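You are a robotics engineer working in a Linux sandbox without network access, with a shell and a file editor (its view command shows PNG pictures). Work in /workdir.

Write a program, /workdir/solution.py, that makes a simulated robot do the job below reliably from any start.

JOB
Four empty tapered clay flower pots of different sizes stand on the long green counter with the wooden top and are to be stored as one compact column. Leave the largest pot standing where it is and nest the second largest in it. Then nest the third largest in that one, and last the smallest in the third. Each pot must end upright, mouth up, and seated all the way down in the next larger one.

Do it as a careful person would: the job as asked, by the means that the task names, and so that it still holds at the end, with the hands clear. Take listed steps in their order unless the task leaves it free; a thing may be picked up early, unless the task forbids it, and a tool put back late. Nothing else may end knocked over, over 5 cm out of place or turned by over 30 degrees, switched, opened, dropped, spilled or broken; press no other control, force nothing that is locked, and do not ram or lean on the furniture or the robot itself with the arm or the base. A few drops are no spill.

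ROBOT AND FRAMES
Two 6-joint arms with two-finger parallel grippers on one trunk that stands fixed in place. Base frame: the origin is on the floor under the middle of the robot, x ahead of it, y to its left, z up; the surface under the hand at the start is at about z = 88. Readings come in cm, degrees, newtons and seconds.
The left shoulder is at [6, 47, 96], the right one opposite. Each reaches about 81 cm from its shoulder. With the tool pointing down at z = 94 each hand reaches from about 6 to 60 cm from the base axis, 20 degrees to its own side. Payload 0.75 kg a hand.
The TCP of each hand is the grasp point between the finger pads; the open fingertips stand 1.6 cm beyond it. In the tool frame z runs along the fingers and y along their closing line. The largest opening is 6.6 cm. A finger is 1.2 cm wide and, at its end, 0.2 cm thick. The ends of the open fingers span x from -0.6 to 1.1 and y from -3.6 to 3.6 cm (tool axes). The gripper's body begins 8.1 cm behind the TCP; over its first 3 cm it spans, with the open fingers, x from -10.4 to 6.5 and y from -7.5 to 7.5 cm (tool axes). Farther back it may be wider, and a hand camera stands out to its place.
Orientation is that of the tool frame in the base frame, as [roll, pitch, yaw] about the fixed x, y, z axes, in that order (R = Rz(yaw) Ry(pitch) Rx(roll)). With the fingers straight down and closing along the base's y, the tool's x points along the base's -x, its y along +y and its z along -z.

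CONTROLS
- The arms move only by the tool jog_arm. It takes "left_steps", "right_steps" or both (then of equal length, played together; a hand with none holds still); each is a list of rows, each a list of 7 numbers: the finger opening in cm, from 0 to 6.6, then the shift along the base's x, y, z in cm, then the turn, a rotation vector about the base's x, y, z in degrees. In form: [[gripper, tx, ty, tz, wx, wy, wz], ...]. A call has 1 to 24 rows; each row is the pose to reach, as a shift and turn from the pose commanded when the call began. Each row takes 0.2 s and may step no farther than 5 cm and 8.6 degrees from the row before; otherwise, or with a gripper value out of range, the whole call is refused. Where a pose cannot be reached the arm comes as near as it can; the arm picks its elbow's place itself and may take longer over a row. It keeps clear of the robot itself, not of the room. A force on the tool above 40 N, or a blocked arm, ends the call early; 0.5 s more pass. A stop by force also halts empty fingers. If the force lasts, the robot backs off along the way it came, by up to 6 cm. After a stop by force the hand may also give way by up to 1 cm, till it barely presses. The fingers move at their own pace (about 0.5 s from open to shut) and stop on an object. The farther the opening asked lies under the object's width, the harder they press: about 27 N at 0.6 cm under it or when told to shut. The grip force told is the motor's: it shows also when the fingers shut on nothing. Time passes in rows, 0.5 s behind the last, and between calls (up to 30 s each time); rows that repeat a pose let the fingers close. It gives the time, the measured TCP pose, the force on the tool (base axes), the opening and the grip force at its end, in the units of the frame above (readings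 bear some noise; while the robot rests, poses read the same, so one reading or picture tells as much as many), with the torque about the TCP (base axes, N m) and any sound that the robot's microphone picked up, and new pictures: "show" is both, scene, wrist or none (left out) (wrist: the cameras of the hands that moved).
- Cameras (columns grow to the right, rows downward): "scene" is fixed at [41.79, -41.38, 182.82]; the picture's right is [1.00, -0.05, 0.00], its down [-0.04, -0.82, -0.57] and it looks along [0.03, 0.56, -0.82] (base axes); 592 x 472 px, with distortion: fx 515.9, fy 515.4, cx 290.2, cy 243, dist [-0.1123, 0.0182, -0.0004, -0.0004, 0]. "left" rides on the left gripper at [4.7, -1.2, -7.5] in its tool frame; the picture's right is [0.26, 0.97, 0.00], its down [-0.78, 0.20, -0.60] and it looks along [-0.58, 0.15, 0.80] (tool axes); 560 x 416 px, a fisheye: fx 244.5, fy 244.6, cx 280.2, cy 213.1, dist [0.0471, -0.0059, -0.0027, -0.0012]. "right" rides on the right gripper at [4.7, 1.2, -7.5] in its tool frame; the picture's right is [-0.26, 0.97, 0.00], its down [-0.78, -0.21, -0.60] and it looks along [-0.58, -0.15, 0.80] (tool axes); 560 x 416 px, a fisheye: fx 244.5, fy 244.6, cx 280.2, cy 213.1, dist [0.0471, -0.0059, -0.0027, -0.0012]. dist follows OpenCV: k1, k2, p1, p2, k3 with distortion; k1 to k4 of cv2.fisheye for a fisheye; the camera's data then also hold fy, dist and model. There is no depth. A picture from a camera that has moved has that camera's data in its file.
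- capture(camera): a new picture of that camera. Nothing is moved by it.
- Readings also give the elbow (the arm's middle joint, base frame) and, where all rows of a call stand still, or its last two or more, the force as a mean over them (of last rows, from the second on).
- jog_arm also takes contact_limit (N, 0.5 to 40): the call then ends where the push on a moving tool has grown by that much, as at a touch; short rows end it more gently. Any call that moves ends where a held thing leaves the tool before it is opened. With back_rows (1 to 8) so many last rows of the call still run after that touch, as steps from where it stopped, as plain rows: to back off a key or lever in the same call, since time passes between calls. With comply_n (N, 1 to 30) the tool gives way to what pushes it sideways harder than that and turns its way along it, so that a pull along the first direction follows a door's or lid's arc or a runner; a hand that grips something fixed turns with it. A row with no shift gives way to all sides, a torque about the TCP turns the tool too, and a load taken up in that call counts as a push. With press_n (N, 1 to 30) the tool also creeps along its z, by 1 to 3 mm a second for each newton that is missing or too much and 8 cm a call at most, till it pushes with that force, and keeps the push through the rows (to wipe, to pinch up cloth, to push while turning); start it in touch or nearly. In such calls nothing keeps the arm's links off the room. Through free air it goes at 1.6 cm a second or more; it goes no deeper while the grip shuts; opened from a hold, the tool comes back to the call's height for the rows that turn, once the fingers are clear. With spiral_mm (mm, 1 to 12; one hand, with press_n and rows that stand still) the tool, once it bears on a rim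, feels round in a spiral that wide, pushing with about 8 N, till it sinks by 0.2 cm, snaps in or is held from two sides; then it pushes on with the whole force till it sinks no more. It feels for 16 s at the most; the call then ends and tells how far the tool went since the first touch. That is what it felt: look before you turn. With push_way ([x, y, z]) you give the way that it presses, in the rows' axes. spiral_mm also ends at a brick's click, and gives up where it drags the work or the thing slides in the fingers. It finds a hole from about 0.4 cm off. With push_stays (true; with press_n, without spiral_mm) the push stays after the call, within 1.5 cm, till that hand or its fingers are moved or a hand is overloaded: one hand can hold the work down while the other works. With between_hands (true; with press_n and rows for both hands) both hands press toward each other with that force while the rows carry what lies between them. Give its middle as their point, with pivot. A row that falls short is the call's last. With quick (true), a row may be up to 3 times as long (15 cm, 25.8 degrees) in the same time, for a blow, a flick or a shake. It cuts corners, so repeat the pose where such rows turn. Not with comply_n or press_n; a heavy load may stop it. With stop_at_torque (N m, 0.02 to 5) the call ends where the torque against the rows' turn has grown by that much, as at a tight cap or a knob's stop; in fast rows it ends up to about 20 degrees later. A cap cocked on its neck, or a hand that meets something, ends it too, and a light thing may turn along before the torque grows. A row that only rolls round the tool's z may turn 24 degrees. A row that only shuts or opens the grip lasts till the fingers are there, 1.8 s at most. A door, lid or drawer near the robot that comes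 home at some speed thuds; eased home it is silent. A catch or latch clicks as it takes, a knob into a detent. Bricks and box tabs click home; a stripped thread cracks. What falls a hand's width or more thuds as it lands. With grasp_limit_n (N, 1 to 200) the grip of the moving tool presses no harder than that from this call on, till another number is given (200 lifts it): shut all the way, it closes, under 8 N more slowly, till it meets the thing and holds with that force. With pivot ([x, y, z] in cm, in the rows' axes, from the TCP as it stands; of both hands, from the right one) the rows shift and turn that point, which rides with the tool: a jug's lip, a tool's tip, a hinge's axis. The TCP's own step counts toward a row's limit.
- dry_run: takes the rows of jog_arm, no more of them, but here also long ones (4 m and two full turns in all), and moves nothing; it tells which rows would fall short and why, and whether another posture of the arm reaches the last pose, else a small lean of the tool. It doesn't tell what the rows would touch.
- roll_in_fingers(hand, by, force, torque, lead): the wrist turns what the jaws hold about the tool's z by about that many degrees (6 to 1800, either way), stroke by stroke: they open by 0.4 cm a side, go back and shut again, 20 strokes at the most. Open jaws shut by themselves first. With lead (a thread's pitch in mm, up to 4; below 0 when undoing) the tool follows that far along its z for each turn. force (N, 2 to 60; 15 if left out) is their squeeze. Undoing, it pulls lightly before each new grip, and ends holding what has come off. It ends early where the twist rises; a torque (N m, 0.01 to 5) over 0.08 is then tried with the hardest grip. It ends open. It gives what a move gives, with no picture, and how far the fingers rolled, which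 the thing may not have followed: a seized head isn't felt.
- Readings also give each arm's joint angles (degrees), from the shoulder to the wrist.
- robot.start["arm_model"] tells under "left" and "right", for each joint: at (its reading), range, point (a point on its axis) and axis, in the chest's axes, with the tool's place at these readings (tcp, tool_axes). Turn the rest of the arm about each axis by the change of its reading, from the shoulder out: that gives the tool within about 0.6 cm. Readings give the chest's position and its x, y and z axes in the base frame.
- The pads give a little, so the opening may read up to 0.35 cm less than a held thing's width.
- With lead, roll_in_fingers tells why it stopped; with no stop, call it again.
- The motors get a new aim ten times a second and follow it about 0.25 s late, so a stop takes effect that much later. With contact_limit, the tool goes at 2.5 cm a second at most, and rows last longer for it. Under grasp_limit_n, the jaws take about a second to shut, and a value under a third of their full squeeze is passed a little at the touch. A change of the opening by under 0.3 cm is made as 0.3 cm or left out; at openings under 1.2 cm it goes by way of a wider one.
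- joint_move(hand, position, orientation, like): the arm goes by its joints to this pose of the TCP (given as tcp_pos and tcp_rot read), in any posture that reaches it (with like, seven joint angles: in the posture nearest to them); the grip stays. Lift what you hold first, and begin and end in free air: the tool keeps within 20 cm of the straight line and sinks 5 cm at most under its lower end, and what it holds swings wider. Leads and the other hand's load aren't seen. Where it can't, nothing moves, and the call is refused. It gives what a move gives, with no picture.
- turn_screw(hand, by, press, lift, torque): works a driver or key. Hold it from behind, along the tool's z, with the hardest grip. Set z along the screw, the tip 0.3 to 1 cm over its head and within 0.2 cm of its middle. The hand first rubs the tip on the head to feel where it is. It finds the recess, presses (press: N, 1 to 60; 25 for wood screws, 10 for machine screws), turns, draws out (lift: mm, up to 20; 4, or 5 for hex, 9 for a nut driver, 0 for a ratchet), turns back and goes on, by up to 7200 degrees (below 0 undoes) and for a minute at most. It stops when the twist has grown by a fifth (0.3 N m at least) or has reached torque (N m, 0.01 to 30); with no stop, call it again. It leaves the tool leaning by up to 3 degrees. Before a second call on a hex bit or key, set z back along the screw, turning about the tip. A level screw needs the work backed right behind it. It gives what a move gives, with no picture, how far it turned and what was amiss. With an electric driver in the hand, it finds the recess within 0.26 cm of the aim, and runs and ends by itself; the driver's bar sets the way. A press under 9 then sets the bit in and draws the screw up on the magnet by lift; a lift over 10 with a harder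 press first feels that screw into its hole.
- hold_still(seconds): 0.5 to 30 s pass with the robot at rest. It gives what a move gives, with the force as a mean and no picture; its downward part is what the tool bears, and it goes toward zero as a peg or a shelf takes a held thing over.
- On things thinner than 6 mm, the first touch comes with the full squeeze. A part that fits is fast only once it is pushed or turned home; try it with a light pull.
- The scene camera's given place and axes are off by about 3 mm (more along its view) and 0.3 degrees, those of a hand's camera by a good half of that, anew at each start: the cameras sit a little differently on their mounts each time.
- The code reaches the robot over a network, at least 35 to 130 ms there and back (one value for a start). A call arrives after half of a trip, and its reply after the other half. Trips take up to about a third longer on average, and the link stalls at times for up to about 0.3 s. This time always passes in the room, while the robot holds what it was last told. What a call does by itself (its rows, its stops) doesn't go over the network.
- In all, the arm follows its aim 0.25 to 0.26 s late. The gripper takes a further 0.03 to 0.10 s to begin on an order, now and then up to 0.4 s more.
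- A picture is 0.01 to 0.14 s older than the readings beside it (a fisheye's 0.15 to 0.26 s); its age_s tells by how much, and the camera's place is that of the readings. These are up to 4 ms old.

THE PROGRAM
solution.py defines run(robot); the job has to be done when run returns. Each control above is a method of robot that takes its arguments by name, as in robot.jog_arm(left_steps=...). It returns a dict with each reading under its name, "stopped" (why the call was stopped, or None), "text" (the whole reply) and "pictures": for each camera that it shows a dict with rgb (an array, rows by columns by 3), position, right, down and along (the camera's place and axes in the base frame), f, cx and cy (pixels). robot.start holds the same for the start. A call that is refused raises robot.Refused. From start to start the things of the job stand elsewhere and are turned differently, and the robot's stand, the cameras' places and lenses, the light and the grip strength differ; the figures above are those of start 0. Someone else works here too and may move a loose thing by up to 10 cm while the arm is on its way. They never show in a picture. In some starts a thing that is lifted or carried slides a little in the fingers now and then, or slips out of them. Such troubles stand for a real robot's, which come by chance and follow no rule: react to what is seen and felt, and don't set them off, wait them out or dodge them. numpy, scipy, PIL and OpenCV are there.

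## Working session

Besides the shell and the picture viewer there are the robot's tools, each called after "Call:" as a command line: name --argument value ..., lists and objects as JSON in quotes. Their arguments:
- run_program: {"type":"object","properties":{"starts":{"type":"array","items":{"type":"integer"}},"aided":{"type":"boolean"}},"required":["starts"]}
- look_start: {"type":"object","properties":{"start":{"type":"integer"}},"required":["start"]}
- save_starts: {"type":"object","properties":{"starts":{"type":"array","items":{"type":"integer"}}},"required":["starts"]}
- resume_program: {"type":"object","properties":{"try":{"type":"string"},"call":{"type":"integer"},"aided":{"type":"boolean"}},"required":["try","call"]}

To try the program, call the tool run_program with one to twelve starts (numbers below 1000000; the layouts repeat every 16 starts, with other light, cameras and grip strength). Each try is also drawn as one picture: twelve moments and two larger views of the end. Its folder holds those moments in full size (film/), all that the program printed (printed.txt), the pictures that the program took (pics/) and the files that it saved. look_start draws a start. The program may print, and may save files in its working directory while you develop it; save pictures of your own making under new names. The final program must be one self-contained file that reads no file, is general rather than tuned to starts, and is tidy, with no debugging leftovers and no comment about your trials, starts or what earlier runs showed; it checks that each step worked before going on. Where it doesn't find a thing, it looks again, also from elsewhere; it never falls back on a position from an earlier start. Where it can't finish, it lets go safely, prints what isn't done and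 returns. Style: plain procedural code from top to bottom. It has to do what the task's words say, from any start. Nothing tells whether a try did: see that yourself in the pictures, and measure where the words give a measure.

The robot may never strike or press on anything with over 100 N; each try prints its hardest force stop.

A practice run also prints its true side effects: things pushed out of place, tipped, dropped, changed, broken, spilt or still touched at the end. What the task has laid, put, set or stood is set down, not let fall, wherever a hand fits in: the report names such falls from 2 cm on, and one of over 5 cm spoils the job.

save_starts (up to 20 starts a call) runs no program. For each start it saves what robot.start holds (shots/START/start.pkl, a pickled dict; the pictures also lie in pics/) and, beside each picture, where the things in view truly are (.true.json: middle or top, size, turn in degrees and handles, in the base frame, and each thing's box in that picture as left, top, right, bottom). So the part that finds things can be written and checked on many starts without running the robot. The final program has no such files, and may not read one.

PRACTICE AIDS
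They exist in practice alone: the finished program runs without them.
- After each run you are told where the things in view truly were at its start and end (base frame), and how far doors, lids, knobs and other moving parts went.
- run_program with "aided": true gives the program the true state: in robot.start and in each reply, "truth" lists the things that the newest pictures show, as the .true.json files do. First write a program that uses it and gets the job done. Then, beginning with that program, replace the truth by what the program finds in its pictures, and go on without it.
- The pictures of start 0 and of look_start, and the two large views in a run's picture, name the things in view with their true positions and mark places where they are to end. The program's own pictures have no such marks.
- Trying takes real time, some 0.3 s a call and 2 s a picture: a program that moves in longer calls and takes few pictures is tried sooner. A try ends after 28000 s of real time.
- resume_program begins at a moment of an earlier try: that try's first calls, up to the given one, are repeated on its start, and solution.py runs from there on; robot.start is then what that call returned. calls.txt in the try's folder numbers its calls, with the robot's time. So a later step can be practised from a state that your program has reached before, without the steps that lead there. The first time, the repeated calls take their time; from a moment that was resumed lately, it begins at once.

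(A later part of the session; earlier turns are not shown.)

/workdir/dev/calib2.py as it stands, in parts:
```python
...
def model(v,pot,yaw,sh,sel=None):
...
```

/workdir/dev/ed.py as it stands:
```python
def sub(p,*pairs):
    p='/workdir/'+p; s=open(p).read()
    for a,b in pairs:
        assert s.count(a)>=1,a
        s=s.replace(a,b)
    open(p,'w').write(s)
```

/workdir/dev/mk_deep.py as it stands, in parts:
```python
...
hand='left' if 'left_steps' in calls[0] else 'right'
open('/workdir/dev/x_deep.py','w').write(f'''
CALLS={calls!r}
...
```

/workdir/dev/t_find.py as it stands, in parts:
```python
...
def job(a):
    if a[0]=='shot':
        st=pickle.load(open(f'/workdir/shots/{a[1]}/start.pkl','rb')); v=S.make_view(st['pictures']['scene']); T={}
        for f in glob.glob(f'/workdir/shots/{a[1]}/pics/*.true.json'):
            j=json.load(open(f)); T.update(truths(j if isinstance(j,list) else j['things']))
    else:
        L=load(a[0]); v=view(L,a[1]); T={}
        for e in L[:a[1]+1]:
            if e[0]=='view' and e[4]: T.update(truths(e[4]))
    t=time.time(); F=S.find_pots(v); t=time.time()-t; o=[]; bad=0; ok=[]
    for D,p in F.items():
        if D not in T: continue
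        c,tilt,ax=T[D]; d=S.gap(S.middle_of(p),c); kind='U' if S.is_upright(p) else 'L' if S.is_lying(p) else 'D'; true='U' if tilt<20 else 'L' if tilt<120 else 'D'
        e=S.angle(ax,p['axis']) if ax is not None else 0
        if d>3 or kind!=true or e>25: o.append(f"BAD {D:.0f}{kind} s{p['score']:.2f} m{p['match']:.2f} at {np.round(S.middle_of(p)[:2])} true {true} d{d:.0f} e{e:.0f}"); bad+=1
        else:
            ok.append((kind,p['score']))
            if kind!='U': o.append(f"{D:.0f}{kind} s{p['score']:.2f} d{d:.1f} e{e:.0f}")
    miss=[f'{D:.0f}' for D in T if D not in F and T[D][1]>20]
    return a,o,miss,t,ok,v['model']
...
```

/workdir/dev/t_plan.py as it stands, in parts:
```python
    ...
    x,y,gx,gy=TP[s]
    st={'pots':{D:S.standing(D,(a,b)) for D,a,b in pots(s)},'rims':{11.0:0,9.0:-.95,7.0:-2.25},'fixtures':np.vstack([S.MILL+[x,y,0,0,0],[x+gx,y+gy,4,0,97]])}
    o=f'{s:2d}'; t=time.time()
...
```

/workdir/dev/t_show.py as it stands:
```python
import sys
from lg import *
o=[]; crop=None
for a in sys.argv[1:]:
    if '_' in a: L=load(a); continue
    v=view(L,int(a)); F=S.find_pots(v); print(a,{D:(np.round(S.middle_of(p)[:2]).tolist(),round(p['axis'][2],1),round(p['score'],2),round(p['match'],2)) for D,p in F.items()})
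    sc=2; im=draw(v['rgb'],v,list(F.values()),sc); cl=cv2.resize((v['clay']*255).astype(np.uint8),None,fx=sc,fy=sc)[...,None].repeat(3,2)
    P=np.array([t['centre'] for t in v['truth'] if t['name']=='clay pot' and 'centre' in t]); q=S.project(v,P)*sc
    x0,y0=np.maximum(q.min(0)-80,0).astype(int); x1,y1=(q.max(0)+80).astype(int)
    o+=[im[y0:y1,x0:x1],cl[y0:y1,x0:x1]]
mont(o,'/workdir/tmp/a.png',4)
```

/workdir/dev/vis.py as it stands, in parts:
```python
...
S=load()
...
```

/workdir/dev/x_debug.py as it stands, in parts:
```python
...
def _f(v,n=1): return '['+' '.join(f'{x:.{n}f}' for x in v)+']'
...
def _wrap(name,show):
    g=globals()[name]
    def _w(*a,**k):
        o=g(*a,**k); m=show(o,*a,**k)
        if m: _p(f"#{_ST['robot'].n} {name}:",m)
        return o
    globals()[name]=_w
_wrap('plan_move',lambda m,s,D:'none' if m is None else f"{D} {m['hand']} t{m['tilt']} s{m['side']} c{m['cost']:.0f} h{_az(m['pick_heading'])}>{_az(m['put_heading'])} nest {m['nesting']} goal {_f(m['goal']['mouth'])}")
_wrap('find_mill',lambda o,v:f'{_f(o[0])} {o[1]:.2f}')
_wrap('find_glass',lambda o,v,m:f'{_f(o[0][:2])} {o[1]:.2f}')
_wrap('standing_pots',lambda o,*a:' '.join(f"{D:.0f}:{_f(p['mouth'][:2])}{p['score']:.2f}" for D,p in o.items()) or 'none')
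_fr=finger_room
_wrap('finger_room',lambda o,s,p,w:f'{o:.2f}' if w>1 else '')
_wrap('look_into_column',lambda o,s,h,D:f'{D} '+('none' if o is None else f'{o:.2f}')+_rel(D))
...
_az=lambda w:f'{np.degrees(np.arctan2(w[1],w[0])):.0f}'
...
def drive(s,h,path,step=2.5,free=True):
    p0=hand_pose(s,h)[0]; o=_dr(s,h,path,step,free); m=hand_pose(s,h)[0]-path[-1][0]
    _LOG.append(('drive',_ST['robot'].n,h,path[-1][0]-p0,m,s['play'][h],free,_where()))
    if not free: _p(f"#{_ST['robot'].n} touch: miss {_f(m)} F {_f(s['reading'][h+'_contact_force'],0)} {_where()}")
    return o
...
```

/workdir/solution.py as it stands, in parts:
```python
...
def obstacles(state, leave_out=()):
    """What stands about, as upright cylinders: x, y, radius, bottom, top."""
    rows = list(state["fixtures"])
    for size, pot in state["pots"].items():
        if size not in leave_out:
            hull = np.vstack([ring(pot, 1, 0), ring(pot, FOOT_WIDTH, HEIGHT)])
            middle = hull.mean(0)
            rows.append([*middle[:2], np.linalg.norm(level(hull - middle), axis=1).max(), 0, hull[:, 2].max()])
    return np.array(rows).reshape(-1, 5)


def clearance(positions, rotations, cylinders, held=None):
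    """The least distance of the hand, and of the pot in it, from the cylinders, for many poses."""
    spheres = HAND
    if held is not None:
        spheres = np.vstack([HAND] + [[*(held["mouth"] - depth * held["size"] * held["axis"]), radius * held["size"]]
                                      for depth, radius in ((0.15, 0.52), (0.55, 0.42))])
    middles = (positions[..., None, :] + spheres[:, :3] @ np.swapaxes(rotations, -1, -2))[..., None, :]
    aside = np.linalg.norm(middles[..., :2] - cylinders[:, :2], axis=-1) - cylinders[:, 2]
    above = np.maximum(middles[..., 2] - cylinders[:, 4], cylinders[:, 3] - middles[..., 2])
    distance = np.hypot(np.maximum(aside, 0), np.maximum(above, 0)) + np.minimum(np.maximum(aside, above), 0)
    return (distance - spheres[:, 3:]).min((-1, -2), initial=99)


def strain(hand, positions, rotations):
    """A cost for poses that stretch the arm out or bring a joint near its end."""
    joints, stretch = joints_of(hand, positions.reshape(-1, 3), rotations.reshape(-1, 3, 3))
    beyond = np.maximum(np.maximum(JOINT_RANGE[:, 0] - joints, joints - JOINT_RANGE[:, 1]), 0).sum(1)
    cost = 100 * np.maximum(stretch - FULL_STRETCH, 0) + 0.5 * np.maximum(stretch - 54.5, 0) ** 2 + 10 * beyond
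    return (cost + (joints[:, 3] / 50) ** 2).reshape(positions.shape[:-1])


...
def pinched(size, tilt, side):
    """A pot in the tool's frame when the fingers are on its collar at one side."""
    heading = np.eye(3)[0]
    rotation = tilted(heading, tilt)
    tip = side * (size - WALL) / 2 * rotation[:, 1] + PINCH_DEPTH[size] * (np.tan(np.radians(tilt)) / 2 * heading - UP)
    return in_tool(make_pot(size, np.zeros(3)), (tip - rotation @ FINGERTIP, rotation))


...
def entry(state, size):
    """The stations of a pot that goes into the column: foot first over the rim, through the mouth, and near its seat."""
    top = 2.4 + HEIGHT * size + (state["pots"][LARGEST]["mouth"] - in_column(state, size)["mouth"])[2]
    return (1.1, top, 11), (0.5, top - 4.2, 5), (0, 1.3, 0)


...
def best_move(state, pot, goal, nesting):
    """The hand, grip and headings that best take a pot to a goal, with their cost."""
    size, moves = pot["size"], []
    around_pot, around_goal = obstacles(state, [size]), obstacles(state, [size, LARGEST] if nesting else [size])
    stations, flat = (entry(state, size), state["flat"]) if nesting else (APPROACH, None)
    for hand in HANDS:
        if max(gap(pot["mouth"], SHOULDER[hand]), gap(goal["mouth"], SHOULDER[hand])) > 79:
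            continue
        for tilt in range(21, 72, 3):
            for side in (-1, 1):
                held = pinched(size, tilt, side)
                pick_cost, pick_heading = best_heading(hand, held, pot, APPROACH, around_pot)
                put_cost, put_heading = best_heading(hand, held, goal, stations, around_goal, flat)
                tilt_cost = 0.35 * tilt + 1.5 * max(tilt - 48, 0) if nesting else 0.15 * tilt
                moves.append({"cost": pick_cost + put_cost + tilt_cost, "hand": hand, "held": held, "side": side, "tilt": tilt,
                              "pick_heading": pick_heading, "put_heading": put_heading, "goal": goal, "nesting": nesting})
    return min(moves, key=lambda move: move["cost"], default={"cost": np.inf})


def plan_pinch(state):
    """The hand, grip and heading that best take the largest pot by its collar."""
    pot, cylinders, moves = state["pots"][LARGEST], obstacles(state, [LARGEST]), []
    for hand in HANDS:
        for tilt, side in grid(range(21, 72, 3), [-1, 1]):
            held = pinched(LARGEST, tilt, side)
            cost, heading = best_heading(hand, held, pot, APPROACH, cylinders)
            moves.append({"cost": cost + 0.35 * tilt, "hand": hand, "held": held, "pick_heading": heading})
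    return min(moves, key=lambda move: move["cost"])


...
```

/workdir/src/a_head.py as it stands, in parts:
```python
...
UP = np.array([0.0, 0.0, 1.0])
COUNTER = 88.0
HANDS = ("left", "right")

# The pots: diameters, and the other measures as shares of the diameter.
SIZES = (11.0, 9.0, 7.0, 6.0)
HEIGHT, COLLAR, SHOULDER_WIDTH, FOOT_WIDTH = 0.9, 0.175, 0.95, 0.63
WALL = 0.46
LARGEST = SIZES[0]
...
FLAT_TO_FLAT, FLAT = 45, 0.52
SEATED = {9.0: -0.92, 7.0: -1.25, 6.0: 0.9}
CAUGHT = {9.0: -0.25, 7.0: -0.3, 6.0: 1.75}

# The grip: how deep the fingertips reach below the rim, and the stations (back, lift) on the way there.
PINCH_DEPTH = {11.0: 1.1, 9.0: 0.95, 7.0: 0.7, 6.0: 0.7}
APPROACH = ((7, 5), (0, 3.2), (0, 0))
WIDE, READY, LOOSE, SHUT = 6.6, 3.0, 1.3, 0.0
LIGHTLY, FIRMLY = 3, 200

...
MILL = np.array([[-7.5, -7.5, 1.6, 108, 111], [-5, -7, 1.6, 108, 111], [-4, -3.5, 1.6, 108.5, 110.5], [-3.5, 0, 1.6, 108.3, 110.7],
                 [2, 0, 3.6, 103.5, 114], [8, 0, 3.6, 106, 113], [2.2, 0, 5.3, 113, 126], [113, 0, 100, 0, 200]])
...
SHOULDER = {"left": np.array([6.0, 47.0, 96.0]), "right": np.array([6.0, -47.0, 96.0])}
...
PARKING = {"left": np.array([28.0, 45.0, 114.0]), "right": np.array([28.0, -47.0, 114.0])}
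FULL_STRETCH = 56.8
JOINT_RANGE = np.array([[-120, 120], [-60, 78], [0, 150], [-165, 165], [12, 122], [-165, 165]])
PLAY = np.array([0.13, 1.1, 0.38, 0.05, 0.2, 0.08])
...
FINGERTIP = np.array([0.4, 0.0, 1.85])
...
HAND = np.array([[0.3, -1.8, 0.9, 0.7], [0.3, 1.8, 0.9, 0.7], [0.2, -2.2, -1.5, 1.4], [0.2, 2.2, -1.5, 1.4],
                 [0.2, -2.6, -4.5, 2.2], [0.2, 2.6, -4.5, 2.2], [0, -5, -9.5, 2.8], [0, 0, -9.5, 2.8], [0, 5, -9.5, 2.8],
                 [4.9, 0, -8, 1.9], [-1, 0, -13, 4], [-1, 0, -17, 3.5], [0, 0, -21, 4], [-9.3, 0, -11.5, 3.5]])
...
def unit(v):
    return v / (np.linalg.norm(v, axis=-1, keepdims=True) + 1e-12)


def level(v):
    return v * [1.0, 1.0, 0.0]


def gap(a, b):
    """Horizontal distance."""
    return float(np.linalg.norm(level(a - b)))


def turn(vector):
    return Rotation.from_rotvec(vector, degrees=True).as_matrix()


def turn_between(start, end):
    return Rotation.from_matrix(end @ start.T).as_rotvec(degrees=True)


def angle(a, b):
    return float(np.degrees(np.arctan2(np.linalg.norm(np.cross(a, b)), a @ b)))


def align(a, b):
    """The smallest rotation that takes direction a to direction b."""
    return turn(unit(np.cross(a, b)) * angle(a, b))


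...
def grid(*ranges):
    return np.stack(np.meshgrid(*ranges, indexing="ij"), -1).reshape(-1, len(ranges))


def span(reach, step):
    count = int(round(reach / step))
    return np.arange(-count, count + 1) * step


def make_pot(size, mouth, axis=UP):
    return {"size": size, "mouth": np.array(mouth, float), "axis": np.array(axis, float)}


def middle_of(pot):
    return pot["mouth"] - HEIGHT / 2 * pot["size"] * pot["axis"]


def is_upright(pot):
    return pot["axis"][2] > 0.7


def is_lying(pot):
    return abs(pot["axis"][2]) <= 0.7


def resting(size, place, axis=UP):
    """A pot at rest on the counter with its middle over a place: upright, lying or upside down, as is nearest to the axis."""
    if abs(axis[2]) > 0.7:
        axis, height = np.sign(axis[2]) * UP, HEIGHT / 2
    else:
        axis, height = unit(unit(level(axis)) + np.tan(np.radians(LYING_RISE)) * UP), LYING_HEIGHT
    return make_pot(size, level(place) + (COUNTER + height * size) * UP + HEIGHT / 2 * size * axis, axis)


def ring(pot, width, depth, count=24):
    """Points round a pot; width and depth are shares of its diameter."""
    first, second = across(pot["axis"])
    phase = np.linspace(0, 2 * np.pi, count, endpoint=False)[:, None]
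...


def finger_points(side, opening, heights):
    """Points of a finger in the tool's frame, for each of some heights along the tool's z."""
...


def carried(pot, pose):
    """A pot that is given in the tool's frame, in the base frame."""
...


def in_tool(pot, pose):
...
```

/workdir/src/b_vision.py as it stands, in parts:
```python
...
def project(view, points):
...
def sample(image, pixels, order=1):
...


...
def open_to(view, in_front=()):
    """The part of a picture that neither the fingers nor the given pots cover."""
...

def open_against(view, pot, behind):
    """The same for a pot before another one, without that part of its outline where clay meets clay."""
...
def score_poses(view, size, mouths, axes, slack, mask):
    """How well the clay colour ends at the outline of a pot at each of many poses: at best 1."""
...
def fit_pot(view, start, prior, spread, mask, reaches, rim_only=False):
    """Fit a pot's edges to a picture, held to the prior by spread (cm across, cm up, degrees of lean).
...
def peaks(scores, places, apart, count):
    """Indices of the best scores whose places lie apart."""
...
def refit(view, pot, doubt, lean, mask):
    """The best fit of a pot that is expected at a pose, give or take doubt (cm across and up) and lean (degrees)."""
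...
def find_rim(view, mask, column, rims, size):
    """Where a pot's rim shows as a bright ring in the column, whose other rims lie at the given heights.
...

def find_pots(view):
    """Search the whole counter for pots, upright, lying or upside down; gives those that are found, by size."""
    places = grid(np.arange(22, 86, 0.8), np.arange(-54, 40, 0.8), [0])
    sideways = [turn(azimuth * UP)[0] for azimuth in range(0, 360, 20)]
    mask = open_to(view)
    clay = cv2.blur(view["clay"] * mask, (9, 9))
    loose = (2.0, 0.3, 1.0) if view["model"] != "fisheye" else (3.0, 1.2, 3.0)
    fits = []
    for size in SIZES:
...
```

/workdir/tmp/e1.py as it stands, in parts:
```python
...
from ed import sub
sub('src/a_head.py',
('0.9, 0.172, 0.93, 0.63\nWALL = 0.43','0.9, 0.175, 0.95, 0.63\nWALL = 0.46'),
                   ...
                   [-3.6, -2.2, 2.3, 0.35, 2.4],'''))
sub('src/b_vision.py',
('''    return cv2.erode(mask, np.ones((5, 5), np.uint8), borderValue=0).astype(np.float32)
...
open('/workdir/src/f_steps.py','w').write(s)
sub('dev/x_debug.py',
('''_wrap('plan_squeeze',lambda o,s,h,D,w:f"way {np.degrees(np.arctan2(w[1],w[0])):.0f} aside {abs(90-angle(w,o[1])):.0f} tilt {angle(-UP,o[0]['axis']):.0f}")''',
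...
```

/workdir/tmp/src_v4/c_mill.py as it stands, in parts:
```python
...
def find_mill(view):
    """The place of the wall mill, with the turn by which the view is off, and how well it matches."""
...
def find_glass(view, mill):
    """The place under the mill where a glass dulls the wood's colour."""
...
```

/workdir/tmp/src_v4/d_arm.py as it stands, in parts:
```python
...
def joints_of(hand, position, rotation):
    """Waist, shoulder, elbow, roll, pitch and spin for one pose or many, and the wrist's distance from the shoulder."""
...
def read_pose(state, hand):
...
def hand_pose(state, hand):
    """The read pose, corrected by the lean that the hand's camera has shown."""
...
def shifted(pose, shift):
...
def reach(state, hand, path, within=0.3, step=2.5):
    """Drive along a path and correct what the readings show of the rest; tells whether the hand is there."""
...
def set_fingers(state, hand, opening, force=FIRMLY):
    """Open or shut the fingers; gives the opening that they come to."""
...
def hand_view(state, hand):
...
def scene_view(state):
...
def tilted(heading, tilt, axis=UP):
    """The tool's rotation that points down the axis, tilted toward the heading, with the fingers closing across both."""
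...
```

```bash
cd /workdir && python - <<'E'
import sys; sys.path.insert(0,'dev')
from ed import sub
sub('src/a_head.py',
('''def is_lying(pot):
    return abs(pot["axis"][2]) <= 0.7


''',''),
('''    """A pot at rest on the counter with its middle over a place: upright, lying or upside down, as is nearest to the axis."""
    if abs(axis[2]) > 0.7:
        axis, height = np.sign(axis[2]) * UP, HEIGHT / 2
''','''    """A pot at rest on the counter with its middle over a place: upright or lying, as is nearer to the axis."""
    if axis[2] > 0.7:
        axis, height = UP, HEIGHT / 2
'''),
('''# The grip: how deep the fingertips reach below the rim, and the stations (back, lift) on the way there.
PINCH_DEPTH = {11.0: 1.1, 9.0: 0.95, 7.0: 0.7, 6.0: 0.7}
APPROACH = ((7, 5), (0, 3.2), (0, 0))
WIDE, READY, LOOSE, SHUT = 6.6, 3.0, 1.3, 0.0
''','''# The grip: how deep the fingertips reach below the rim, and the stations on the way to an upright and a lying pot.
PINCH_DEPTH = {11.0: 1.1, 9.0: 0.95, 7.0: 0.7, 6.0: 0.7}
FROM_ABOVE = ({"back": 7, "lift": 5}, {"lift": 3.2}, {})
ALONG_FINGERS = ({"out": 8, "lift": 2}, {"out": 4.5}, {})
WIDE, READY, LOOSE, EMPTY, SHUT = 6.6, 3.0, 1.3, 0.22, 0.0
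CARRY_HEIGHT = 2.2
'''),
('COUNTER = 88.0\n','COUNTER = 88.0\nCOUNTER_TOP = np.array([[0, 0, 999, 0, COUNTER]])\n'))
s=open('src/b_vision.py').read()
s=s[:s.index('def find_pots')]+'''def find_pots(view, sizes, known):
    """Search the whole counter for upright and lying pots; gives them by size, with the known ones that nothing speaks against."""
    places = grid(np.arange(22, 86, 0.8), np.arange(-54, 40, 0.8), [0])
    sideways = [turn(azimuth * UP)[0] for azimuth in range(0, 360, 20)]
    mask = open_to(view)
    clay = cv2.blur(view["clay"] * mask, (9, 9))
    spread, discount = ((3.0, 1.2, 3.0), 0.12) if view["model"] == "fisheye" else ((2.0, 0.3, 1.0), 0.0)
    fits = [dict(pot, score=pot.get("score", 0.9)) for pot in known.values()]
    for size in sizes:
        for axes, lean, unlikely in (([UP], spread[2], 0.0), (sideways, 8, 0.1))[:1 + (size < LARGEST)]:
            models = [resting(size, np.zeros(3), axis) for axis in axes]
            near = places[sample(clay, project(view, places + middle_of(models[0]) + 0.15 * size * UP), 0) > 0.2]
            if not len(near):
                continue
            mouths = np.vstack([near + model["mouth"] for model in models])
            axes = np.repeat([model["axis"] for model in models], len(near), 0)
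            scores = score_poses(view, size, mouths, axes, 0.55, mask)
            for index in peaks(scores, mouths, 3.0, 5):
                if scores[index] > 0.2:
                    guess = make_pot(size, mouths[index], axes[index])
                    pot = fit_pot(view, guess, guess, (*spread[:2], lean), mask, (3, 2, 2, 2))
                    colour = score_poses(view, size, pot["mouth"][None], pot["axis"], 0.35, mask)[0]
                    fits.append(dict(resting(size, middle_of(pot), pot["axis"]), score=colour + 0.5 * pot["match"] - unlikely - discount))
    found = {}
    for pot in sorted(fits, key=lambda fit: -fit["score"]):
        apart = all(gap(middle_of(pot), middle_of(other)) > 0.4 * (pot["size"] + other["size"]) for other in found.values())
        if pot["score"] > 0.72 and apart and pot["size"] not in found:
            found[pot["size"]] = pot
    return found
'''
open('src/b_vision.py','w').write(s)
E
cat > src/e_plan.py <<'E'


# ---------------------------------------------------------------- planning

def obstacles(state, leave_out=()):
    """What stands about, as upright cylinders: x, y, radius, bottom, top."""
    rows = list(state["fixtures"])
    for size, pot in state["pots"].items():
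        if size in leave_out:
            continue
        for depth, radius in ((0, 0.5),) if is_upright(pot) else ((0.25, 0.55), (0.65, 0.42)):
            rows.append([*(pot["mouth"] - depth * size * pot["axis"])[:2], radius * size, 0, ring(pot, 1, 0)[:, 2].max()])
    return np.array(rows).reshape(-1, 5)


def clearance(positions, rotations, cylinders, held=None):
    """The least distance of the hand, and of the pot in it, from the cylinders, for many poses."""
    spheres = HAND
    if held is not None:
        spheres = np.vstack([HAND] + [[*(held["mouth"] - depth * held["size"] * held["axis"]), radius * held["size"]]
                                      for depth, radius in ((0.15, 0.52), (0.55, 0.42))])
    middles = (positions[..., None, :] + spheres[:, :3] @ np.swapaxes(rotations, -1, -2))[..., None, :]
    aside = np.linalg.norm(middles[..., :2] - cylinders[:, :2], axis=-1) - cylinders[:, 2]
    above = np.maximum(middles[..., 2] - cylinders[:, 4], cylinders[:, 3] - middles[..., 2])
    distance = np.hypot(np.maximum(aside, 0), np.maximum(above, 0)) + np.minimum(np.maximum(aside, above), 0)
    return (distance - spheres[:, 3:]).min((-1, -2), initial=99)


def strain(hand, positions, rotations):
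    """A cost for poses that stretch the arm out or bring a joint near its end."""
    joints, stretch = joints_of(hand, positions.reshape(-1, 3), rotations.reshape(-1, 3, 3))
    beyond = np.maximum(np.maximum(JOINT_RANGE[:, 0] - joints, joints - JOINT_RANGE[:, 1]), 0).sum(1)
    cost = 100 * np.maximum(stretch - FULL_STRETCH, 0) + 0.5 * np.maximum(stretch - 54.5, 0) ** 2 + 10 * beyond
    return (cost + (joints[:, 3] / 50) ** 2).reshape(positions.shape[:-1])


def crowding(distance):
    return 1.5 * np.maximum(3.5 - distance, 0) ** 2 + 40 * np.maximum(0.7 - distance, 0)


def grazing(positions, rotations, held=None):
    return 40 * np.maximum(1.2 - clearance(positions, rotations, COUNTER_TOP, held), 0)


def by_collar(size, tilt, side):
    """A pot in the tool's frame when the fingers are on its collar at one side."""
    heading = np.eye(3)[0]
    rotation = tilted(heading, tilt)
    tip = side * (size - WALL) / 2 * rotation[:, 1] + PINCH_DEPTH[size] * (np.tan(np.radians(tilt)) / 2 * heading - UP)
    return in_tool(make_pot(size, np.zeros(3)), (tip - rotation @ FINGERTIP, rotation))


def by_foot(size, tilt):
    """A pot in the tool's frame when its foot is between the fingers."""
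    rotation = tilted(np.eye(3)[0], tilt)
    tip = 0.4 * rotation[:, 2] - (HEIGHT * size - (0.9 if size > 8 else 1.8)) * UP
    return in_tool(make_pot(size, np.zeros(3)), (tip - rotation @ FINGERTIP, rotation))


def holding(held, pot, heading):
    """The pose that puts a held pot where the given one is, with the pads along the heading; for one heading or many."""
    own = unit(np.cross([0, 1, 0], held["axis"]))
    heading = unit(heading - pot["axis"] * (heading @ pot["axis"])[..., None])
    frame = np.stack([heading, np.cross(pot["axis"], heading), pot["axis"] + 0 * heading], -1)
    rotation = frame @ np.stack([own, np.cross(held["axis"], own), held["axis"]])
    return pot["mouth"] - rotation @ held["mouth"], rotation


def withdrawn(pose, back=0, lift=0, out=0, tilt=0):
    """One pose or many, drawn back against the tool's tilt, lifted, drawn out along the fingers, and tilted further."""
    heading = unit(level(pose[1][..., 2]))
    return pose[0] + lift * UP - back * heading - out * pose[1][..., 2], turn(tilt * np.cross(heading, UP)) @ pose[1]


def approach(pot):
    return FROM_ABOVE if is_upright(pot) else ALONG_FINGERS


def awkwardness(hand, poses, stations, cylinders):
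    """For each of many poses a cost of taking the hand there through the stations."""
    stops = [withdrawn(poses, **station) for station in stations]
    positions, rotations = (np.array([stop[k] for stop in stops]) for k in (0, 1))
    return (strain(hand, positions, rotations).max(0) + crowding(clearance(positions, rotations, cylinders).min(0))
            + grazing(positions, rotations).max(0))


def best_heading(hand, held, pot, stations, cylinders, flat=None, before=None):
    """The cost and the heading at which a hand best holds a pot at its place and at the stations on the way there.

    With the direction of a flat, and for a pot that lies on one, only headings along its flats count.
    With the hand's pose before, turning from there counts too.
    """
    if not is_upright(pot):
        flat = unit(np.cross(pot["axis"], UP))
    first, step = (np.eye(3)[0], 6) if flat is None else (flat, FLAT_TO_FLAT)
    headings = turn(np.outer(range(0, 360, step), pot["axis"])) @ first
    poses = holding(held, pot, headings)
    costs = awkwardness(hand, poses, stations, cylinders)
    if before is not None:
        spins = turn_between(before[1], poses[1])
        midway = (before[0] + poses[0]) / 2, turn(spins / 2) @ before[1]
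        costs += (np.linalg.norm(spins, axis=1) / 45) ** 2 + np.clip(strain(hand, *midway) - 100, 0, 30)
    return costs.min(), headings[np.argmin(costs)]


def in_column(state, size):
    """A pot in the middle of the column, as deep as the fingers can take it."""
    rim = state["rims"][SIZES[SIZES.index(size) - 1]] + PINCH_DEPTH[size]
    return make_pot(size, state["pots"][LARGEST]["mouth"] + rim * UP)


def entry(state, size):
    """The stations of a pot that goes into the column: foot first over the rim, through the mouth, and near its seat."""
    top = 2.4 + HEIGHT * size + (state["pots"][LARGEST]["mouth"] - in_column(state, size)["mouth"])[2]
    return {"back": 1.1, "lift": top, "tilt": 11}, {"back": 0.5, "lift": top - 4.2, "tilt": 5}, {"lift": 1.3}


def finger_room(state, pose):
    """How far a hand must rise from a pose for its loosened fingers to clear the rims of the column."""
    fingers = np.vstack([finger_points(side, LOOSE, np.arange(FINGERTIP[2], -5, -0.15)) for side in (-1, 1)]).reshape(-1, 3)
    points = pose[0] + fingers @ pose[1].T - state["pots"][LARGEST]["mouth"]
    radii = np.linalg.norm(level(points), axis=1)
    return max(np.max(rim - points[np.abs(radii - (size - WALL) / 2) < WALL / 2, 2], initial=0) for size, rim in state["rims"].items())


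def grips(pot, goal):
    """The grips that may take a pot to a goal, each as its tilt, the pot in the tool's frame and the opening before it."""
    if not is_upright(goal):
        return [(tilt, by_foot(pot["size"], tilt), WIDE) for tilt in range(90, 151, 5)]
    tilts = range(21, 72, 3) if is_upright(pot) else [*range(-66, -11, 6), *range(12, 67, 6)]
    return [(tilt, by_collar(pot["size"], tilt, side), READY) for tilt in tilts for side in (-1, 1)]


def best_move(state, pot, goal, nesting=False):
    """The hand, grip and headings that best take a pot to a goal, with their cost."""
    size, moves = pot["size"], [{"cost": np.inf}]
    around_pot, around_goal = obstacles(state, [size]), obstacles(state, [size, LARGEST] if nesting else [size])
    stations, flat = (entry(state, size), state["flat"]) if nesting else (({"lift": 4.5}, {}), None)
    for hand in HANDS:
        if max(gap(pot["mouth"], SHOULDER[hand]), gap(goal["mouth"], SHOULDER[hand])) > 79:
            continue
        for tilt, held, opening in grips(pot, goal):
            pick_cost, pick_heading = best_heading(hand, held, pot, approach(pot), around_pot)
            put_cost, put_heading = best_heading(hand, held, goal, stations, around_goal, flat, holding(held, pot, pick_heading))
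            tilt_cost = 0.35 * tilt + 1.5 * max(tilt - 48, 0) if nesting else 0.15 * abs(tilt)
            moves.append({"cost": pick_cost + put_cost + tilt_cost, "hand": hand, "held": held, "opening": opening,
                          "pick_heading": pick_heading, "put_heading": put_heading, "goal": goal, "nesting": nesting})
    return min(moves, key=lambda move: move["cost"])


def plan_pinch(state):
    """The hand, grip and heading that best take the largest pot by its collar."""
    pot, cylinders, moves = state["pots"][LARGEST], obstacles(state, [LARGEST]), []
    for hand in HANDS:
        for tilt, held, opening in grips(pot, pot):
            cost, heading = best_heading(hand, held, pot, FROM_ABOVE, cylinders)
            moves.append({"cost": cost + 0.35 * tilt, "hand": hand, "held": held, "opening": opening, "pick_heading": heading})
    return min(moves, key=lambda move: move["cost"])


def free_places(state, pot, farthest):
    """Three places for a pot with room round them and within easy reach, each with a cost for the lack of room."""
    places = grid(np.arange(32, farthest, 2.0), np.arange(-24, 17, 2.0), [COUNTER])
    cylinders = obstacles(state, [pot["size"]])
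    room = (np.linalg.norm(places[:, None, :2] - cylinders[:, :2], axis=-1) - cylinders[:, 2]).min(1) - pot["size"] / 2
    placer = min(HANDS, key=lambda hand: gap(state["pots"][LARGEST]["mouth"], SHOULDER[hand]))
    far = [np.maximum(np.linalg.norm(level(places - SHOULDER[hand]), axis=1) - (62 if hand == placer else 68), 0) for hand in HANDS]
    merit = np.minimum(room, 8) - sum(far) - 0.1 * np.linalg.norm(level(places - pot["mouth"]), axis=1)
    return [(places[index], crowding(room[index] - 1)) for index in peaks(merit, places, 6.0, 3)]


def plan_move(state, size):
    """The next move of a pot: into the column, to a free place from which that goes better, or if it lies, nearer by."""
    pot, goal = state["pots"][size], in_column(state, size)
    move = best_move(state, pot, goal, True) if is_upright(pot) else {"cost": np.inf}
    if move["cost"] < 26:
        return move
    options = [(move["cost"], move)]
    for place, cramped in free_places(state, pot, 57) + ([] if is_upright(pot) else free_places(state, pot, 41)):
        stop = resting(size, place)
        move = best_move(state, pot, stop)
        options.append((move["cost"] + best_move(state, stop, goal, True)["cost"] + 3 + cramped, move))
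    if not is_upright(pot) and min(move["cost"] for _, move in options) > 45:
        for place, cramped in free_places(state, pot, 45):
            for aside in (-70, 0, 70):
                stop = resting(size, place, turn(aside * UP) @ pot["axis"])
                move = best_move(state, pot, stop)
                options.append((move["cost"] + best_move(state, stop, resting(size, place))["cost"] + 15 + cramped, move))
    move = min(options, key=lambda option: option[0])[1]
    return move if move["cost"] < 90 else None


def travel(state, hand, goal, held=None):
    """Take a hand to a pose by a way that keeps clear of things, and low if it carries a pot; tells whether it is there."""
    start, cylinders = hand_pose(state, hand), obstacles(state)
    spin, lowest = turn_between(start[1], goal[1]), min(start[0][2], goal[0][2])
    dice, best = np.random.default_rng(0), start[0] + np.outer([1 / 3, 2 / 3], goal[0] - start[0])
    shares = np.arange(1, 9)[:, None] / 8
    for spread in (9, 5, 2):
        vias = best + spread * dice.normal(size=(150, 2, 3)) * dice.random((150, 1, 1))
        vias[0] = best
        if spread == 9:
            vias[1:7] = [[start[0] + lift * UP, level(goal[0]) + (start[0][2] + lift) * UP] for lift in range(2, 14, 2)]
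            vias[7:50, :, 2] = lowest
        vias[..., 2] = np.maximum(vias[..., 2], lowest)
        corners = np.concatenate([np.tile(start[0], (150, 1, 1)), vias, np.tile(goal[0], (150, 1, 1))], 1)
        positions = (corners[:, :-1, None] + shares * np.diff(corners, axis=1)[:, :, None]).reshape(150, -1, 3)
        steps = np.repeat(np.linalg.norm(np.diff(corners, axis=1), axis=-1) + 0.01, 8, 1) / 8
        progress = np.cumsum(steps, 1) / steps.sum(1, keepdims=True)
        rotations = turn(progress.reshape(-1, 1) * spin).reshape(150, -1, 3, 3) @ start[1]
        distance = clearance(positions, rotations, cylinders, held)
        height = 0 if held is None else 3 * np.tanh((positions[..., 2] - lowest) / 6)
        costs = 1 + height + crowding(distance) + grazing(positions, rotations, held) + 0.3 * strain(hand, positions, rotations)
        index = np.argmin((costs * steps).sum(1))
        best = vias[index]
    if distance[index].min() < min(clearance(*start, cylinders, held) - 0.3, 0):
        return False
    return reach(state, hand, [(positions[index, k], rotations[index, k]) for k in (7, 15, 23)], 0.8, 3.0 if held is None else 2.0)
E
python - <<'E'
import sys; sys.path.insert(0,'/workdir/dev')
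from ed import sub
sub('src/a_head.py',('Rotation.from_matrix(end @ start.T)','Rotation.from_matrix(end @ start.T)'))
E
cat > src/f_steps.py <<'E'


# ---------------------------------------------------------------- looking

def park(state, hand):
    """Take a hand out of the way, if it is not there yet."""
    if gap(read_pose(state, hand)[0], PARKING[hand]) > 5:
        travel(state, hand, (PARKING[hand], tilted(np.eye(3)[0], 15)))


def look_from(state, hand, position, heading, tilt):
    """A picture of the hand's camera from a pose, with the other hand parked and the fingers wide apart."""
    park(state, HANDS[hand == "left"])
    set_fingers(state, hand, WIDE)
    travel(state, hand, (np.array(position, float), tilted(unit(np.array(heading, float)), tilt)))
    return hand_view(state, hand)


def survey_fixtures(state):
    """Find the wall mill and its glass, near which a pot may stand."""
    position, best = [46, -25, 116], 0.33
    for _ in range(3):
        view = look_from(state, "right", position, [1, 0, 0], 65)
        mill, score = find_mill(view)
        if score > best:
            glass, glass_score = find_glass(view, mill)
            beneath = [*glass[:2], 4, 0, 97] if glass_score > 0.3 else [*mill[:2], 7, 0, 97]
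            best, state["fixtures"] = score, np.vstack([MILL + [*mill[:2], 0, 0, 0], beneath])
        if best > 0.5:
            return
        position = [np.clip(mill[0] - 29, 40, 50), np.clip(mill[1] - 3, -45, -12), 116]


def note_pots(state, view):
    """Note the pots on the counter that a picture shows."""
    state["pots"] = find_pots(view, [size for size in SIZES if size == LARGEST or size not in state["rims"]], state["pots"])


def search(state, sizes):
    """Look for pots with the scene camera, then with the arms out of its way, then with the hands' cameras."""
    stations = [("scene",), ("parked",), ("right", [30, -25, 118], [1, 0.4, 0], 10), ("left", [30, 15, 118], [1, -0.5, 0], 10),
                ("right", [42, -28, 114], [1, 0, 0], 20), ("right", [24, -10, 118], [1, 1, 0], 0),
                ("left", [48, 8, 116], [1, -0.8, 0], 35), ("right", [48, -12, 116], [1, 0.8, 0], 35)]
    for station in stations:
        if all(size in state["pots"] for size in sizes):
            break
        if station[0] == "parked":
            for hand in HANDS:
                park(state, hand)
        note_pots(state, look_from(state, *station) if station[0] in HANDS else scene_view(state))
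    return all(size in state["pots"] for size in sizes)


def sight(state, hand, view, size, doubt, in_front=()):
    """Measure a pot on the counter in a hand's picture; tells whether it is there.

    An upright pot also shows by how much the hand leans from its readings.
    """
    pot = state["pots"][size]
    lean = 3 + doubt if is_upright(pot) else 6 + 3 * doubt
    fit = refit(view, pot, (doubt, min(doubt, 1.5)), lean, open_to(view, in_front))
    if fit["match"] < 0.55 or fit["support"] < 18 or angle(fit["axis"], pot["axis"]) > lean + 1.5 * doubt:
        return False
    if not is_upright(pot):
        state["pots"][size] = make_pot(size, fit["mouth"], fit["axis"])
        return True
    trust = np.clip(fit["support"] / 100, 0, 0.8)
    position, rotation = read_pose(state, hand)
    correction = align(fit["axis"], trust * UP + (1 - trust) * fit["axis"])
    state["lean"][hand] = rotation.T @ correction @ rotation @ state["lean"][hand]
    mouth = position + correction @ (fit["mouth"] - position)
    if in_front and doubt < 2:
        mouth[2] = (mouth[2] + 2 * pot["mouth"][2]) / 3
    state["pots"][size] = make_pot(size, mouth)
    return True


def follow(state, hand, view):
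    """Measure how the pot sits in the fingers now; tells whether they still hold it."""
    if state["reading"][hand + "_opening"] < EMPTY:
        let_go(state, hand)
        return False
    pose = hand_pose(state, hand)
    expected = carried(state["held"], pose)
    mask = open_against(view, expected, state["pots"][LARGEST])
    over_column = gap(expected["mouth"], state["pots"][LARGEST]["mouth"]) < 4
    if over_column and fit_pot(view, expected, expected, (0.01, 0.01, 0.1), mask, (4,))["match"] > 0.45:
        return True
    for doubt, lean in ((0.4, 3),) if over_column else ((0.5, 6), (1.5, 16), (3.0, 35)):
        fit = refit(view, expected, (doubt, doubt), lean, mask)
        if fit["match"] > (0.75 if over_column else 0.6):
            state["held"] = in_tool(fit, pose)
            break
    return True


def look_into_column(state, hand, size):
    """How far a pot's rim lies above the next larger one in the column; None if it is not seen there."""
    set_fingers(state, hand, READY)
    for back in (0, 3, -2):
        mouth = state["pots"][LARGEST]["mouth"]
        heading = unit(level(mouth - SHOULDER[hand]))
        rotations = np.array([tilted(turn(aside * UP) @ heading, tilt) for tilt in range(15, 61, 5) for aside in span(30, 15)])
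        positions = mouth - rotations @ [3, 0, 9 + back]
        best = np.argmin(awkwardness(hand, (positions, rotations), [{}], obstacles(state, [LARGEST])) + 10 * rotations[:, 2, 2])
        travel(state, hand, (positions[best], rotations[best]))
        view = hand_view(state, hand)
        mask = open_to(view)
        outline = refit(view, state["pots"][LARGEST], (2.0, 1.0), 4, mask)
        column = fit_pot(view, outline, outline, (0.5, 0.5, 0.7), mask, (3, 2, 2, 2), True)
        rise, score = find_rim(view, mask, column, state["rims"], size)
        sight(state, hand, view, LARGEST, 2.0)
        if outline["match"] > 0.55 and score > 0.43:
            return rise
    return None


# ---------------------------------------------------------------- the steps

def close_in(state, hand, size, pose_at):
    """Bring the open fingers to a pot, with a look before each move; tells whether they are there.

    A pot that is not where it was thought to be is noted at its true place, or else forgotten.
    """
    planned = state["pots"][size]
    first, *stations = approach(planned)
    if not travel(state, hand, withdrawn(pose_at(), **first)):
        return False
    for station, doubt in zip(stations, (3.5, 1.4)):
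        view = hand_view(state, hand)
        if not sight(state, hand, view, size, doubt):
            del state["pots"][size]
            note_pots(state, view)
            return False
        if gap(state["pots"][size]["mouth"], planned["mouth"]) > 3.5 or angle(state["pots"][size]["axis"], planned["axis"]) > 15:
            return False
        reach(state, hand, [withdrawn(pose_at(), **station)], step=1.2)
    return True


def adjust(state, hand, size, pose_at, doubt):
    """Look and correct until the hand is at its pose on a pot; tells whether it is."""
    for tries_left in range(3, -1, -1):
        if not sight(state, hand, hand_view(state, hand), size, doubt):
            return False
        (position, rotation), goal, doubt = hand_pose(state, hand), pose_at(), 0.7
        miss = goal[0] - position
        deep = abs(miss @ state["pots"][size]["axis"])
        if not tries_left or deep < 0.15 and np.linalg.norm(miss) < 0.35 and angle(rotation[:, 1], goal[1][:, 1]) < 4:
            break
        reach(state, hand, [goal], 0.15, 1.0)
    return np.linalg.norm(miss) < 0.7


def back_off(state, hand, upright=True):
    """Draw the fingers up from an upright pot, or along themselves out of a lying one."""
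    stations = ({"lift": 2}, {"back": 0.5, "lift": 4.5, "tilt": 4}) if upright else ({"out": 4.5}, {"out": 5, "lift": 3})
    reach(state, hand, [withdrawn(hand_pose(state, hand), **station) for station in stations], 1.0, 1.0)


def pinch(state, move, on_flat, force):
    """Shut the fingers on a pot, if asked on a flat of its collar; tells whether they hold it.

    A pinch near a flat turns the pot square to the pads. On a corner it does not, so the hand then moves round the pot.
    """
    hand, held, heading = move["hand"], move["held"], move["pick_heading"]
    size, upright, state["origin"] = held["size"], is_upright(state["pots"][held["size"]]), None
    park(state, HANDS[hand == "left"])
    set_fingers(state, hand, move["opening"])

    def pose_at(aside=0):
        return holding(held, state["pots"][size], turn(np.multiply.outer(aside, UP)) @ heading)

    if close_in(state, hand, size, pose_at):
        asides = span(24, 2)
        costs = awkwardness(hand, pose_at(asides), [{}], obstacles(state, [size]))
        aside, doubt, misfit = 0, 0.7, 0
        for tries_left in range(6 if on_flat else 0, -1, -1):
            if not adjust(state, hand, size, lambda: pose_at(aside), doubt):
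                break
            state["origin"] = state["origin"] or state["pots"][size]
            width = set_fingers(state, hand, SHUT, force)
            if EMPTY < width < (FLAT if tries_left else 1.4 if move["opening"] == READY else WIDE):
                return True
            set_fingers(state, hand, move["opening"])
            if width > EMPTY:
                apart = np.abs((asides - aside + FLAT_TO_FLAT / 2) % FLAT_TO_FLAT - FLAT_TO_FLAT / 2)
                misfit = 0.4 * misfit + (apart - min((width - 0.4) / 0.018, 19)) ** 2
                aside, doubt = asides[np.argmin(misfit + costs)], 1.4
        del state["pots"][size]
    back_off(state, hand, upright)
    return False


def let_go(state, hand):
    """Loosen the fingers and draw them up from the pot."""
    set_fingers(state, hand, float(np.clip(state["reading"][hand + "_opening"] + 0.9, LOOSE, WIDE)))
    state["held"] = None
    back_off(state, hand)


def feel_flat(state):
    """Feel which way the flats of the largest pot run, and leave it at its place."""
    for _ in range(3):
        if not search(state, [LARGEST]):
            return
        move = plan_pinch(state)
        if pinch(state, move, True, LIGHTLY):
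            hand = move["hand"]
            set_fingers(state, hand, SHUT)
            if sight(state, hand, hand_view(state, hand), LARGEST, 1.4) and gap(state["origin"]["mouth"], state["pots"][LARGEST]["mouth"]) > 0.8:
                back = level(state["origin"]["mouth"] - state["pots"][LARGEST]["mouth"])
                drive(state, hand, [shifted(hand_pose(state, hand), back)], 0.4, free=False)
                sight(state, hand, hand_view(state, hand), LARGEST, 1.4)
            state["flat"] = unit(np.cross(hand_pose(state, hand)[1][:, 1], UP))
            let_go(state, hand)
            return


def pick(state, move):
    """Take a pot and lift it; tells whether the hand holds it."""
    hand = move["hand"]
    if not pinch(state, move, move["nesting"], FIRMLY):
        return False
    state["held"] = in_tool(state["pots"].pop(move["held"]["size"]), hand_pose(state, hand))
    reach(state, hand, [shifted(hand_pose(state, hand), CARRY_HEIGHT * UP)], 0.8, 0.8)
    return follow(state, hand, hand_view(state, hand))


def carry(state, hand, goal):
    """Take the held pot to a pose, going on once more after a stop; tells whether it got there."""
    for _ in range(2):
        arrived = travel(state, hand, goal, state["held"])
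        if arrived or state["reading"][hand + "_opening"] < EMPTY:
            break
    return arrived


def set_down(state, hand, goal, heading):
    """Put the held pot on the counter at the goal, or where the hand is if it does not get there."""
    arrived = carry(state, hand, shifted(holding(state["held"], goal, heading), CARRY_HEIGHT * UP))
    if not follow(state, hand, hand_view(state, hand)):
        return
    if not arrived:
        pot = carried(state["held"], hand_pose(state, hand))
        goal, heading = resting(pot["size"], middle_of(pot), pot["axis"]), np.cross(hand_pose(state, hand)[1][:, 1], pot["axis"])
    pose = holding(state["held"], goal, heading)
    reach(state, hand, [shifted(pose, 0.8 * UP)], 0.4, 1.0)
    drive(state, hand, [shifted(pose, -0.5 * UP)], 0.4, free=False)
    state["pots"][goal["size"]] = resting(goal["size"], middle_of(carried(state["held"], hand_pose(state, hand))), goal["axis"])
    let_go(state, hand)


def lower_into_column(state, move):
    """Carry the held pot to the column, lower it as far as the fingers go and let it go; tells whether it got over the column."""
    hand, size, heading = move["hand"], state["held"]["size"], move["put_heading"]
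    stations = entry(state, size)

    def seat():
        return holding(state["held"], in_column(state, size), heading)

    def check(doubt):
        view = hand_view(state, hand)
        return follow(state, hand, view) and sight(state, hand, view, LARGEST, doubt, [carried(state["held"], hand_pose(state, hand))])

    aside = np.sign(state["held"]["mouth"][1]) * unit(level(seat()[1][:, 1]))
    arrived = carry(state, hand, shifted(withdrawn(seat(), back=9, lift=stations[0]["lift"], tilt=5), (3 + size / 2) * aside))
    if not check(3.5) or not arrived:
        return False
    reach(state, hand, [withdrawn(seat(), **stations[0])], 0.4, 1.2)
    for before, station in zip(stations, stations[1:]):
        check(1.4)
        if state["held"] is None:
            return True
        reach(state, hand, [withdrawn(seat(), **before), withdrawn(seat(), **station)], 0.3, 1.0)
    check(0.8)
    if state["held"]:
        drive(state, hand, [shifted(seat(), finger_room(state, seat()) * UP)], 0.4, free=False)
        let_go(state, hand)
    return True


def settle(state, hand, size):
    """Check that a pot lies in the column, and how deep; tells whether it is in the column."""
    outer = state["rims"][SIZES[SIZES.index(size) - 1]]
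    rise = look_into_column(state, hand, size)
    if rise is None:
        return False
    seated = rise < (SEATED[size] + CAUGHT[size]) / 2
    if not seated:
        print(f"Not done: the pot of {size:.0f} cm is in the column, but not all the way down.")
    state["rims"][size] = outer + (SEATED if seated else CAUGHT)[size]
    return True


def nest(state, size):
    """Bring one pot into the column, trying anew after whatever goes wrong; tells whether it is there."""
    for _ in range(12):
        if not search(state, [LARGEST, size]):
            return False
        move = plan_move(state, size)
        if move is None:
            return False
        if not pick(state, move):
            continue
        if not move["nesting"]:
            set_down(state, move["hand"], move["goal"], move["put_heading"])
            continue
        if lower_into_column(state, move) and settle(state, move["hand"], size):
            return True
        if state["held"]:
            set_down(state, move["hand"], resting(size, state["origin"]["mouth"]), move["pick_heading"])
            del state["pots"][LARGEST]
    return False


def run(robot):
    state = {"robot": robot, "reading": robot.start, "pots": {}, "rims": {LARGEST: 0.0}, "flat": None, "held": None,
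             "fixtures": np.zeros((0, 5)), "aim": {}, "play": {hand: (-PLAY, PLAY) for hand in HANDS},
             "lean": {hand: np.eye(3) for hand in HANDS}, "opening": {hand: WIDE for hand in HANDS}}
    search(state, SIZES)
    survey_fixtures(state)
    feel_flat(state)
    for index, size in enumerate(SIZES[1:], 1):
        if not nest(state, size):
            print("Not done: the pots of", ", ".join(f"{rest:.0f} cm" for rest in SIZES[index:]), "are not nested.")
            break
    for hand in HANDS:
        park(state, hand)
E
python - <<'E'
import sys; sys.path.insert(0,'/workdir/dev')
from ed import sub
sub('dev/x_debug.py',
("""f"{D} {m['hand']} t{m['tilt']} s{m['side']} c""","""f"{D} {m['hand']} t{angle(UP,-m['held']['axis']):.0f}{'-' if m['held']['axis'][0]>0 else ''} s{-np.sign(m['held']['mouth'][1]):.0f} o{m['opening']} c"""),
("""_wrap('standing_pots',lambda o,*a:' '.join(f"{D:.0f}:{_f(p['mouth'][:2])}{p['score']:.2f}" for D,p in o.items()) or 'none')""","""_wrap('find_pots',lambda o,*a:' '.join(f"{D:.0f}{'' if is_upright(p) else 'L'+_az(p['axis'])}:{_f(middle_of(p)[:2])}{p['score']:.2f}" for D,p in o.items()) or 'none')"""),
("lambda o,s,p,w:f'{o:.2f}' if w>1 else ''","lambda o,s,p:f'{o:.2f}'"))
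sub('dev/t_find.py',("S.find_pots(v)","S.find_pots(v,S.SIZES,{})"),("'L' if S.is_lying(p) else 'D'","'L'"))
sub('dev/t_show.py',("S.find_pots(v)","S.find_pots(v,S.SIZES,{})"))
E
cat dev/t_plan.py
```

```text
from vis import S; from data import *; import time,sys
np.set_printoptions(suppress=True,precision=1,linewidth=200)
TP={0:(74.7,-15,3.5,-4.9),1:(69.7,-30,3.5,4),2:(74.7,-30,1.4,0),3:(69.7,-20,0,0),4:(74.7,-25,3.5,-3.9),5:(74.7,-15,3.5,-3.8),6:(74.7,-25,3.5,-4.2),7:(74.7,-30,3.5,-3.1),8:(69.7,-30,0,0),9:(69.7,-10,3.5,-4.5),10:(79.7,-10,3.5,-4.8),11:(74.7,-15,0,0),12:(69.7,-20,0,0),13:(69.7,-40,-.6,0),14:(69.7,-20,0,0),15:(69.7,-30,0,0)}
for s in range(16):
    x,y,gx,gy=TP[s]
    st={'pots':{D:S.standing(D,(a,b)) for D,a,b in pots(s)},'rims':{11.0:0,9.0:-.95,7.0:-2.25},'fixtures':np.vstack([S.MILL+[x,y,0,0,0],[x+gx,y+gy,4,0,97]])}
    o=f'{s:2d}'; t=time.time()
    for D in S.SIZES[1:]:
        for k in range(3):
            m=S.plan_move(st,D)
            if m is None: o+=' NONE'; break
            p=st['pots'][D]; P=S.holding(m['held'],p,m['pick_heading']); c=min(S.clearance(P[0]+l*S.UP,P[1],S.obstacles(st,[D])) for l in (0,3.5))
            az=lambda v:np.degrees(np.arctan2(v[1],v[0]))
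            o+=f" | {D:.0f}{m['hand'][0]} t{m['tilt']} c{m['cost']:.0f} clr{c:.0f}"+('' if m['nesting'] else f" ->{m['goal']['mouth'][:2]}")
            if m['nesting']: del st['pots'][D]; break
            st['pots'][D]=m['goal']
    print(o,f'{time.time()-t:.1f}s')
```

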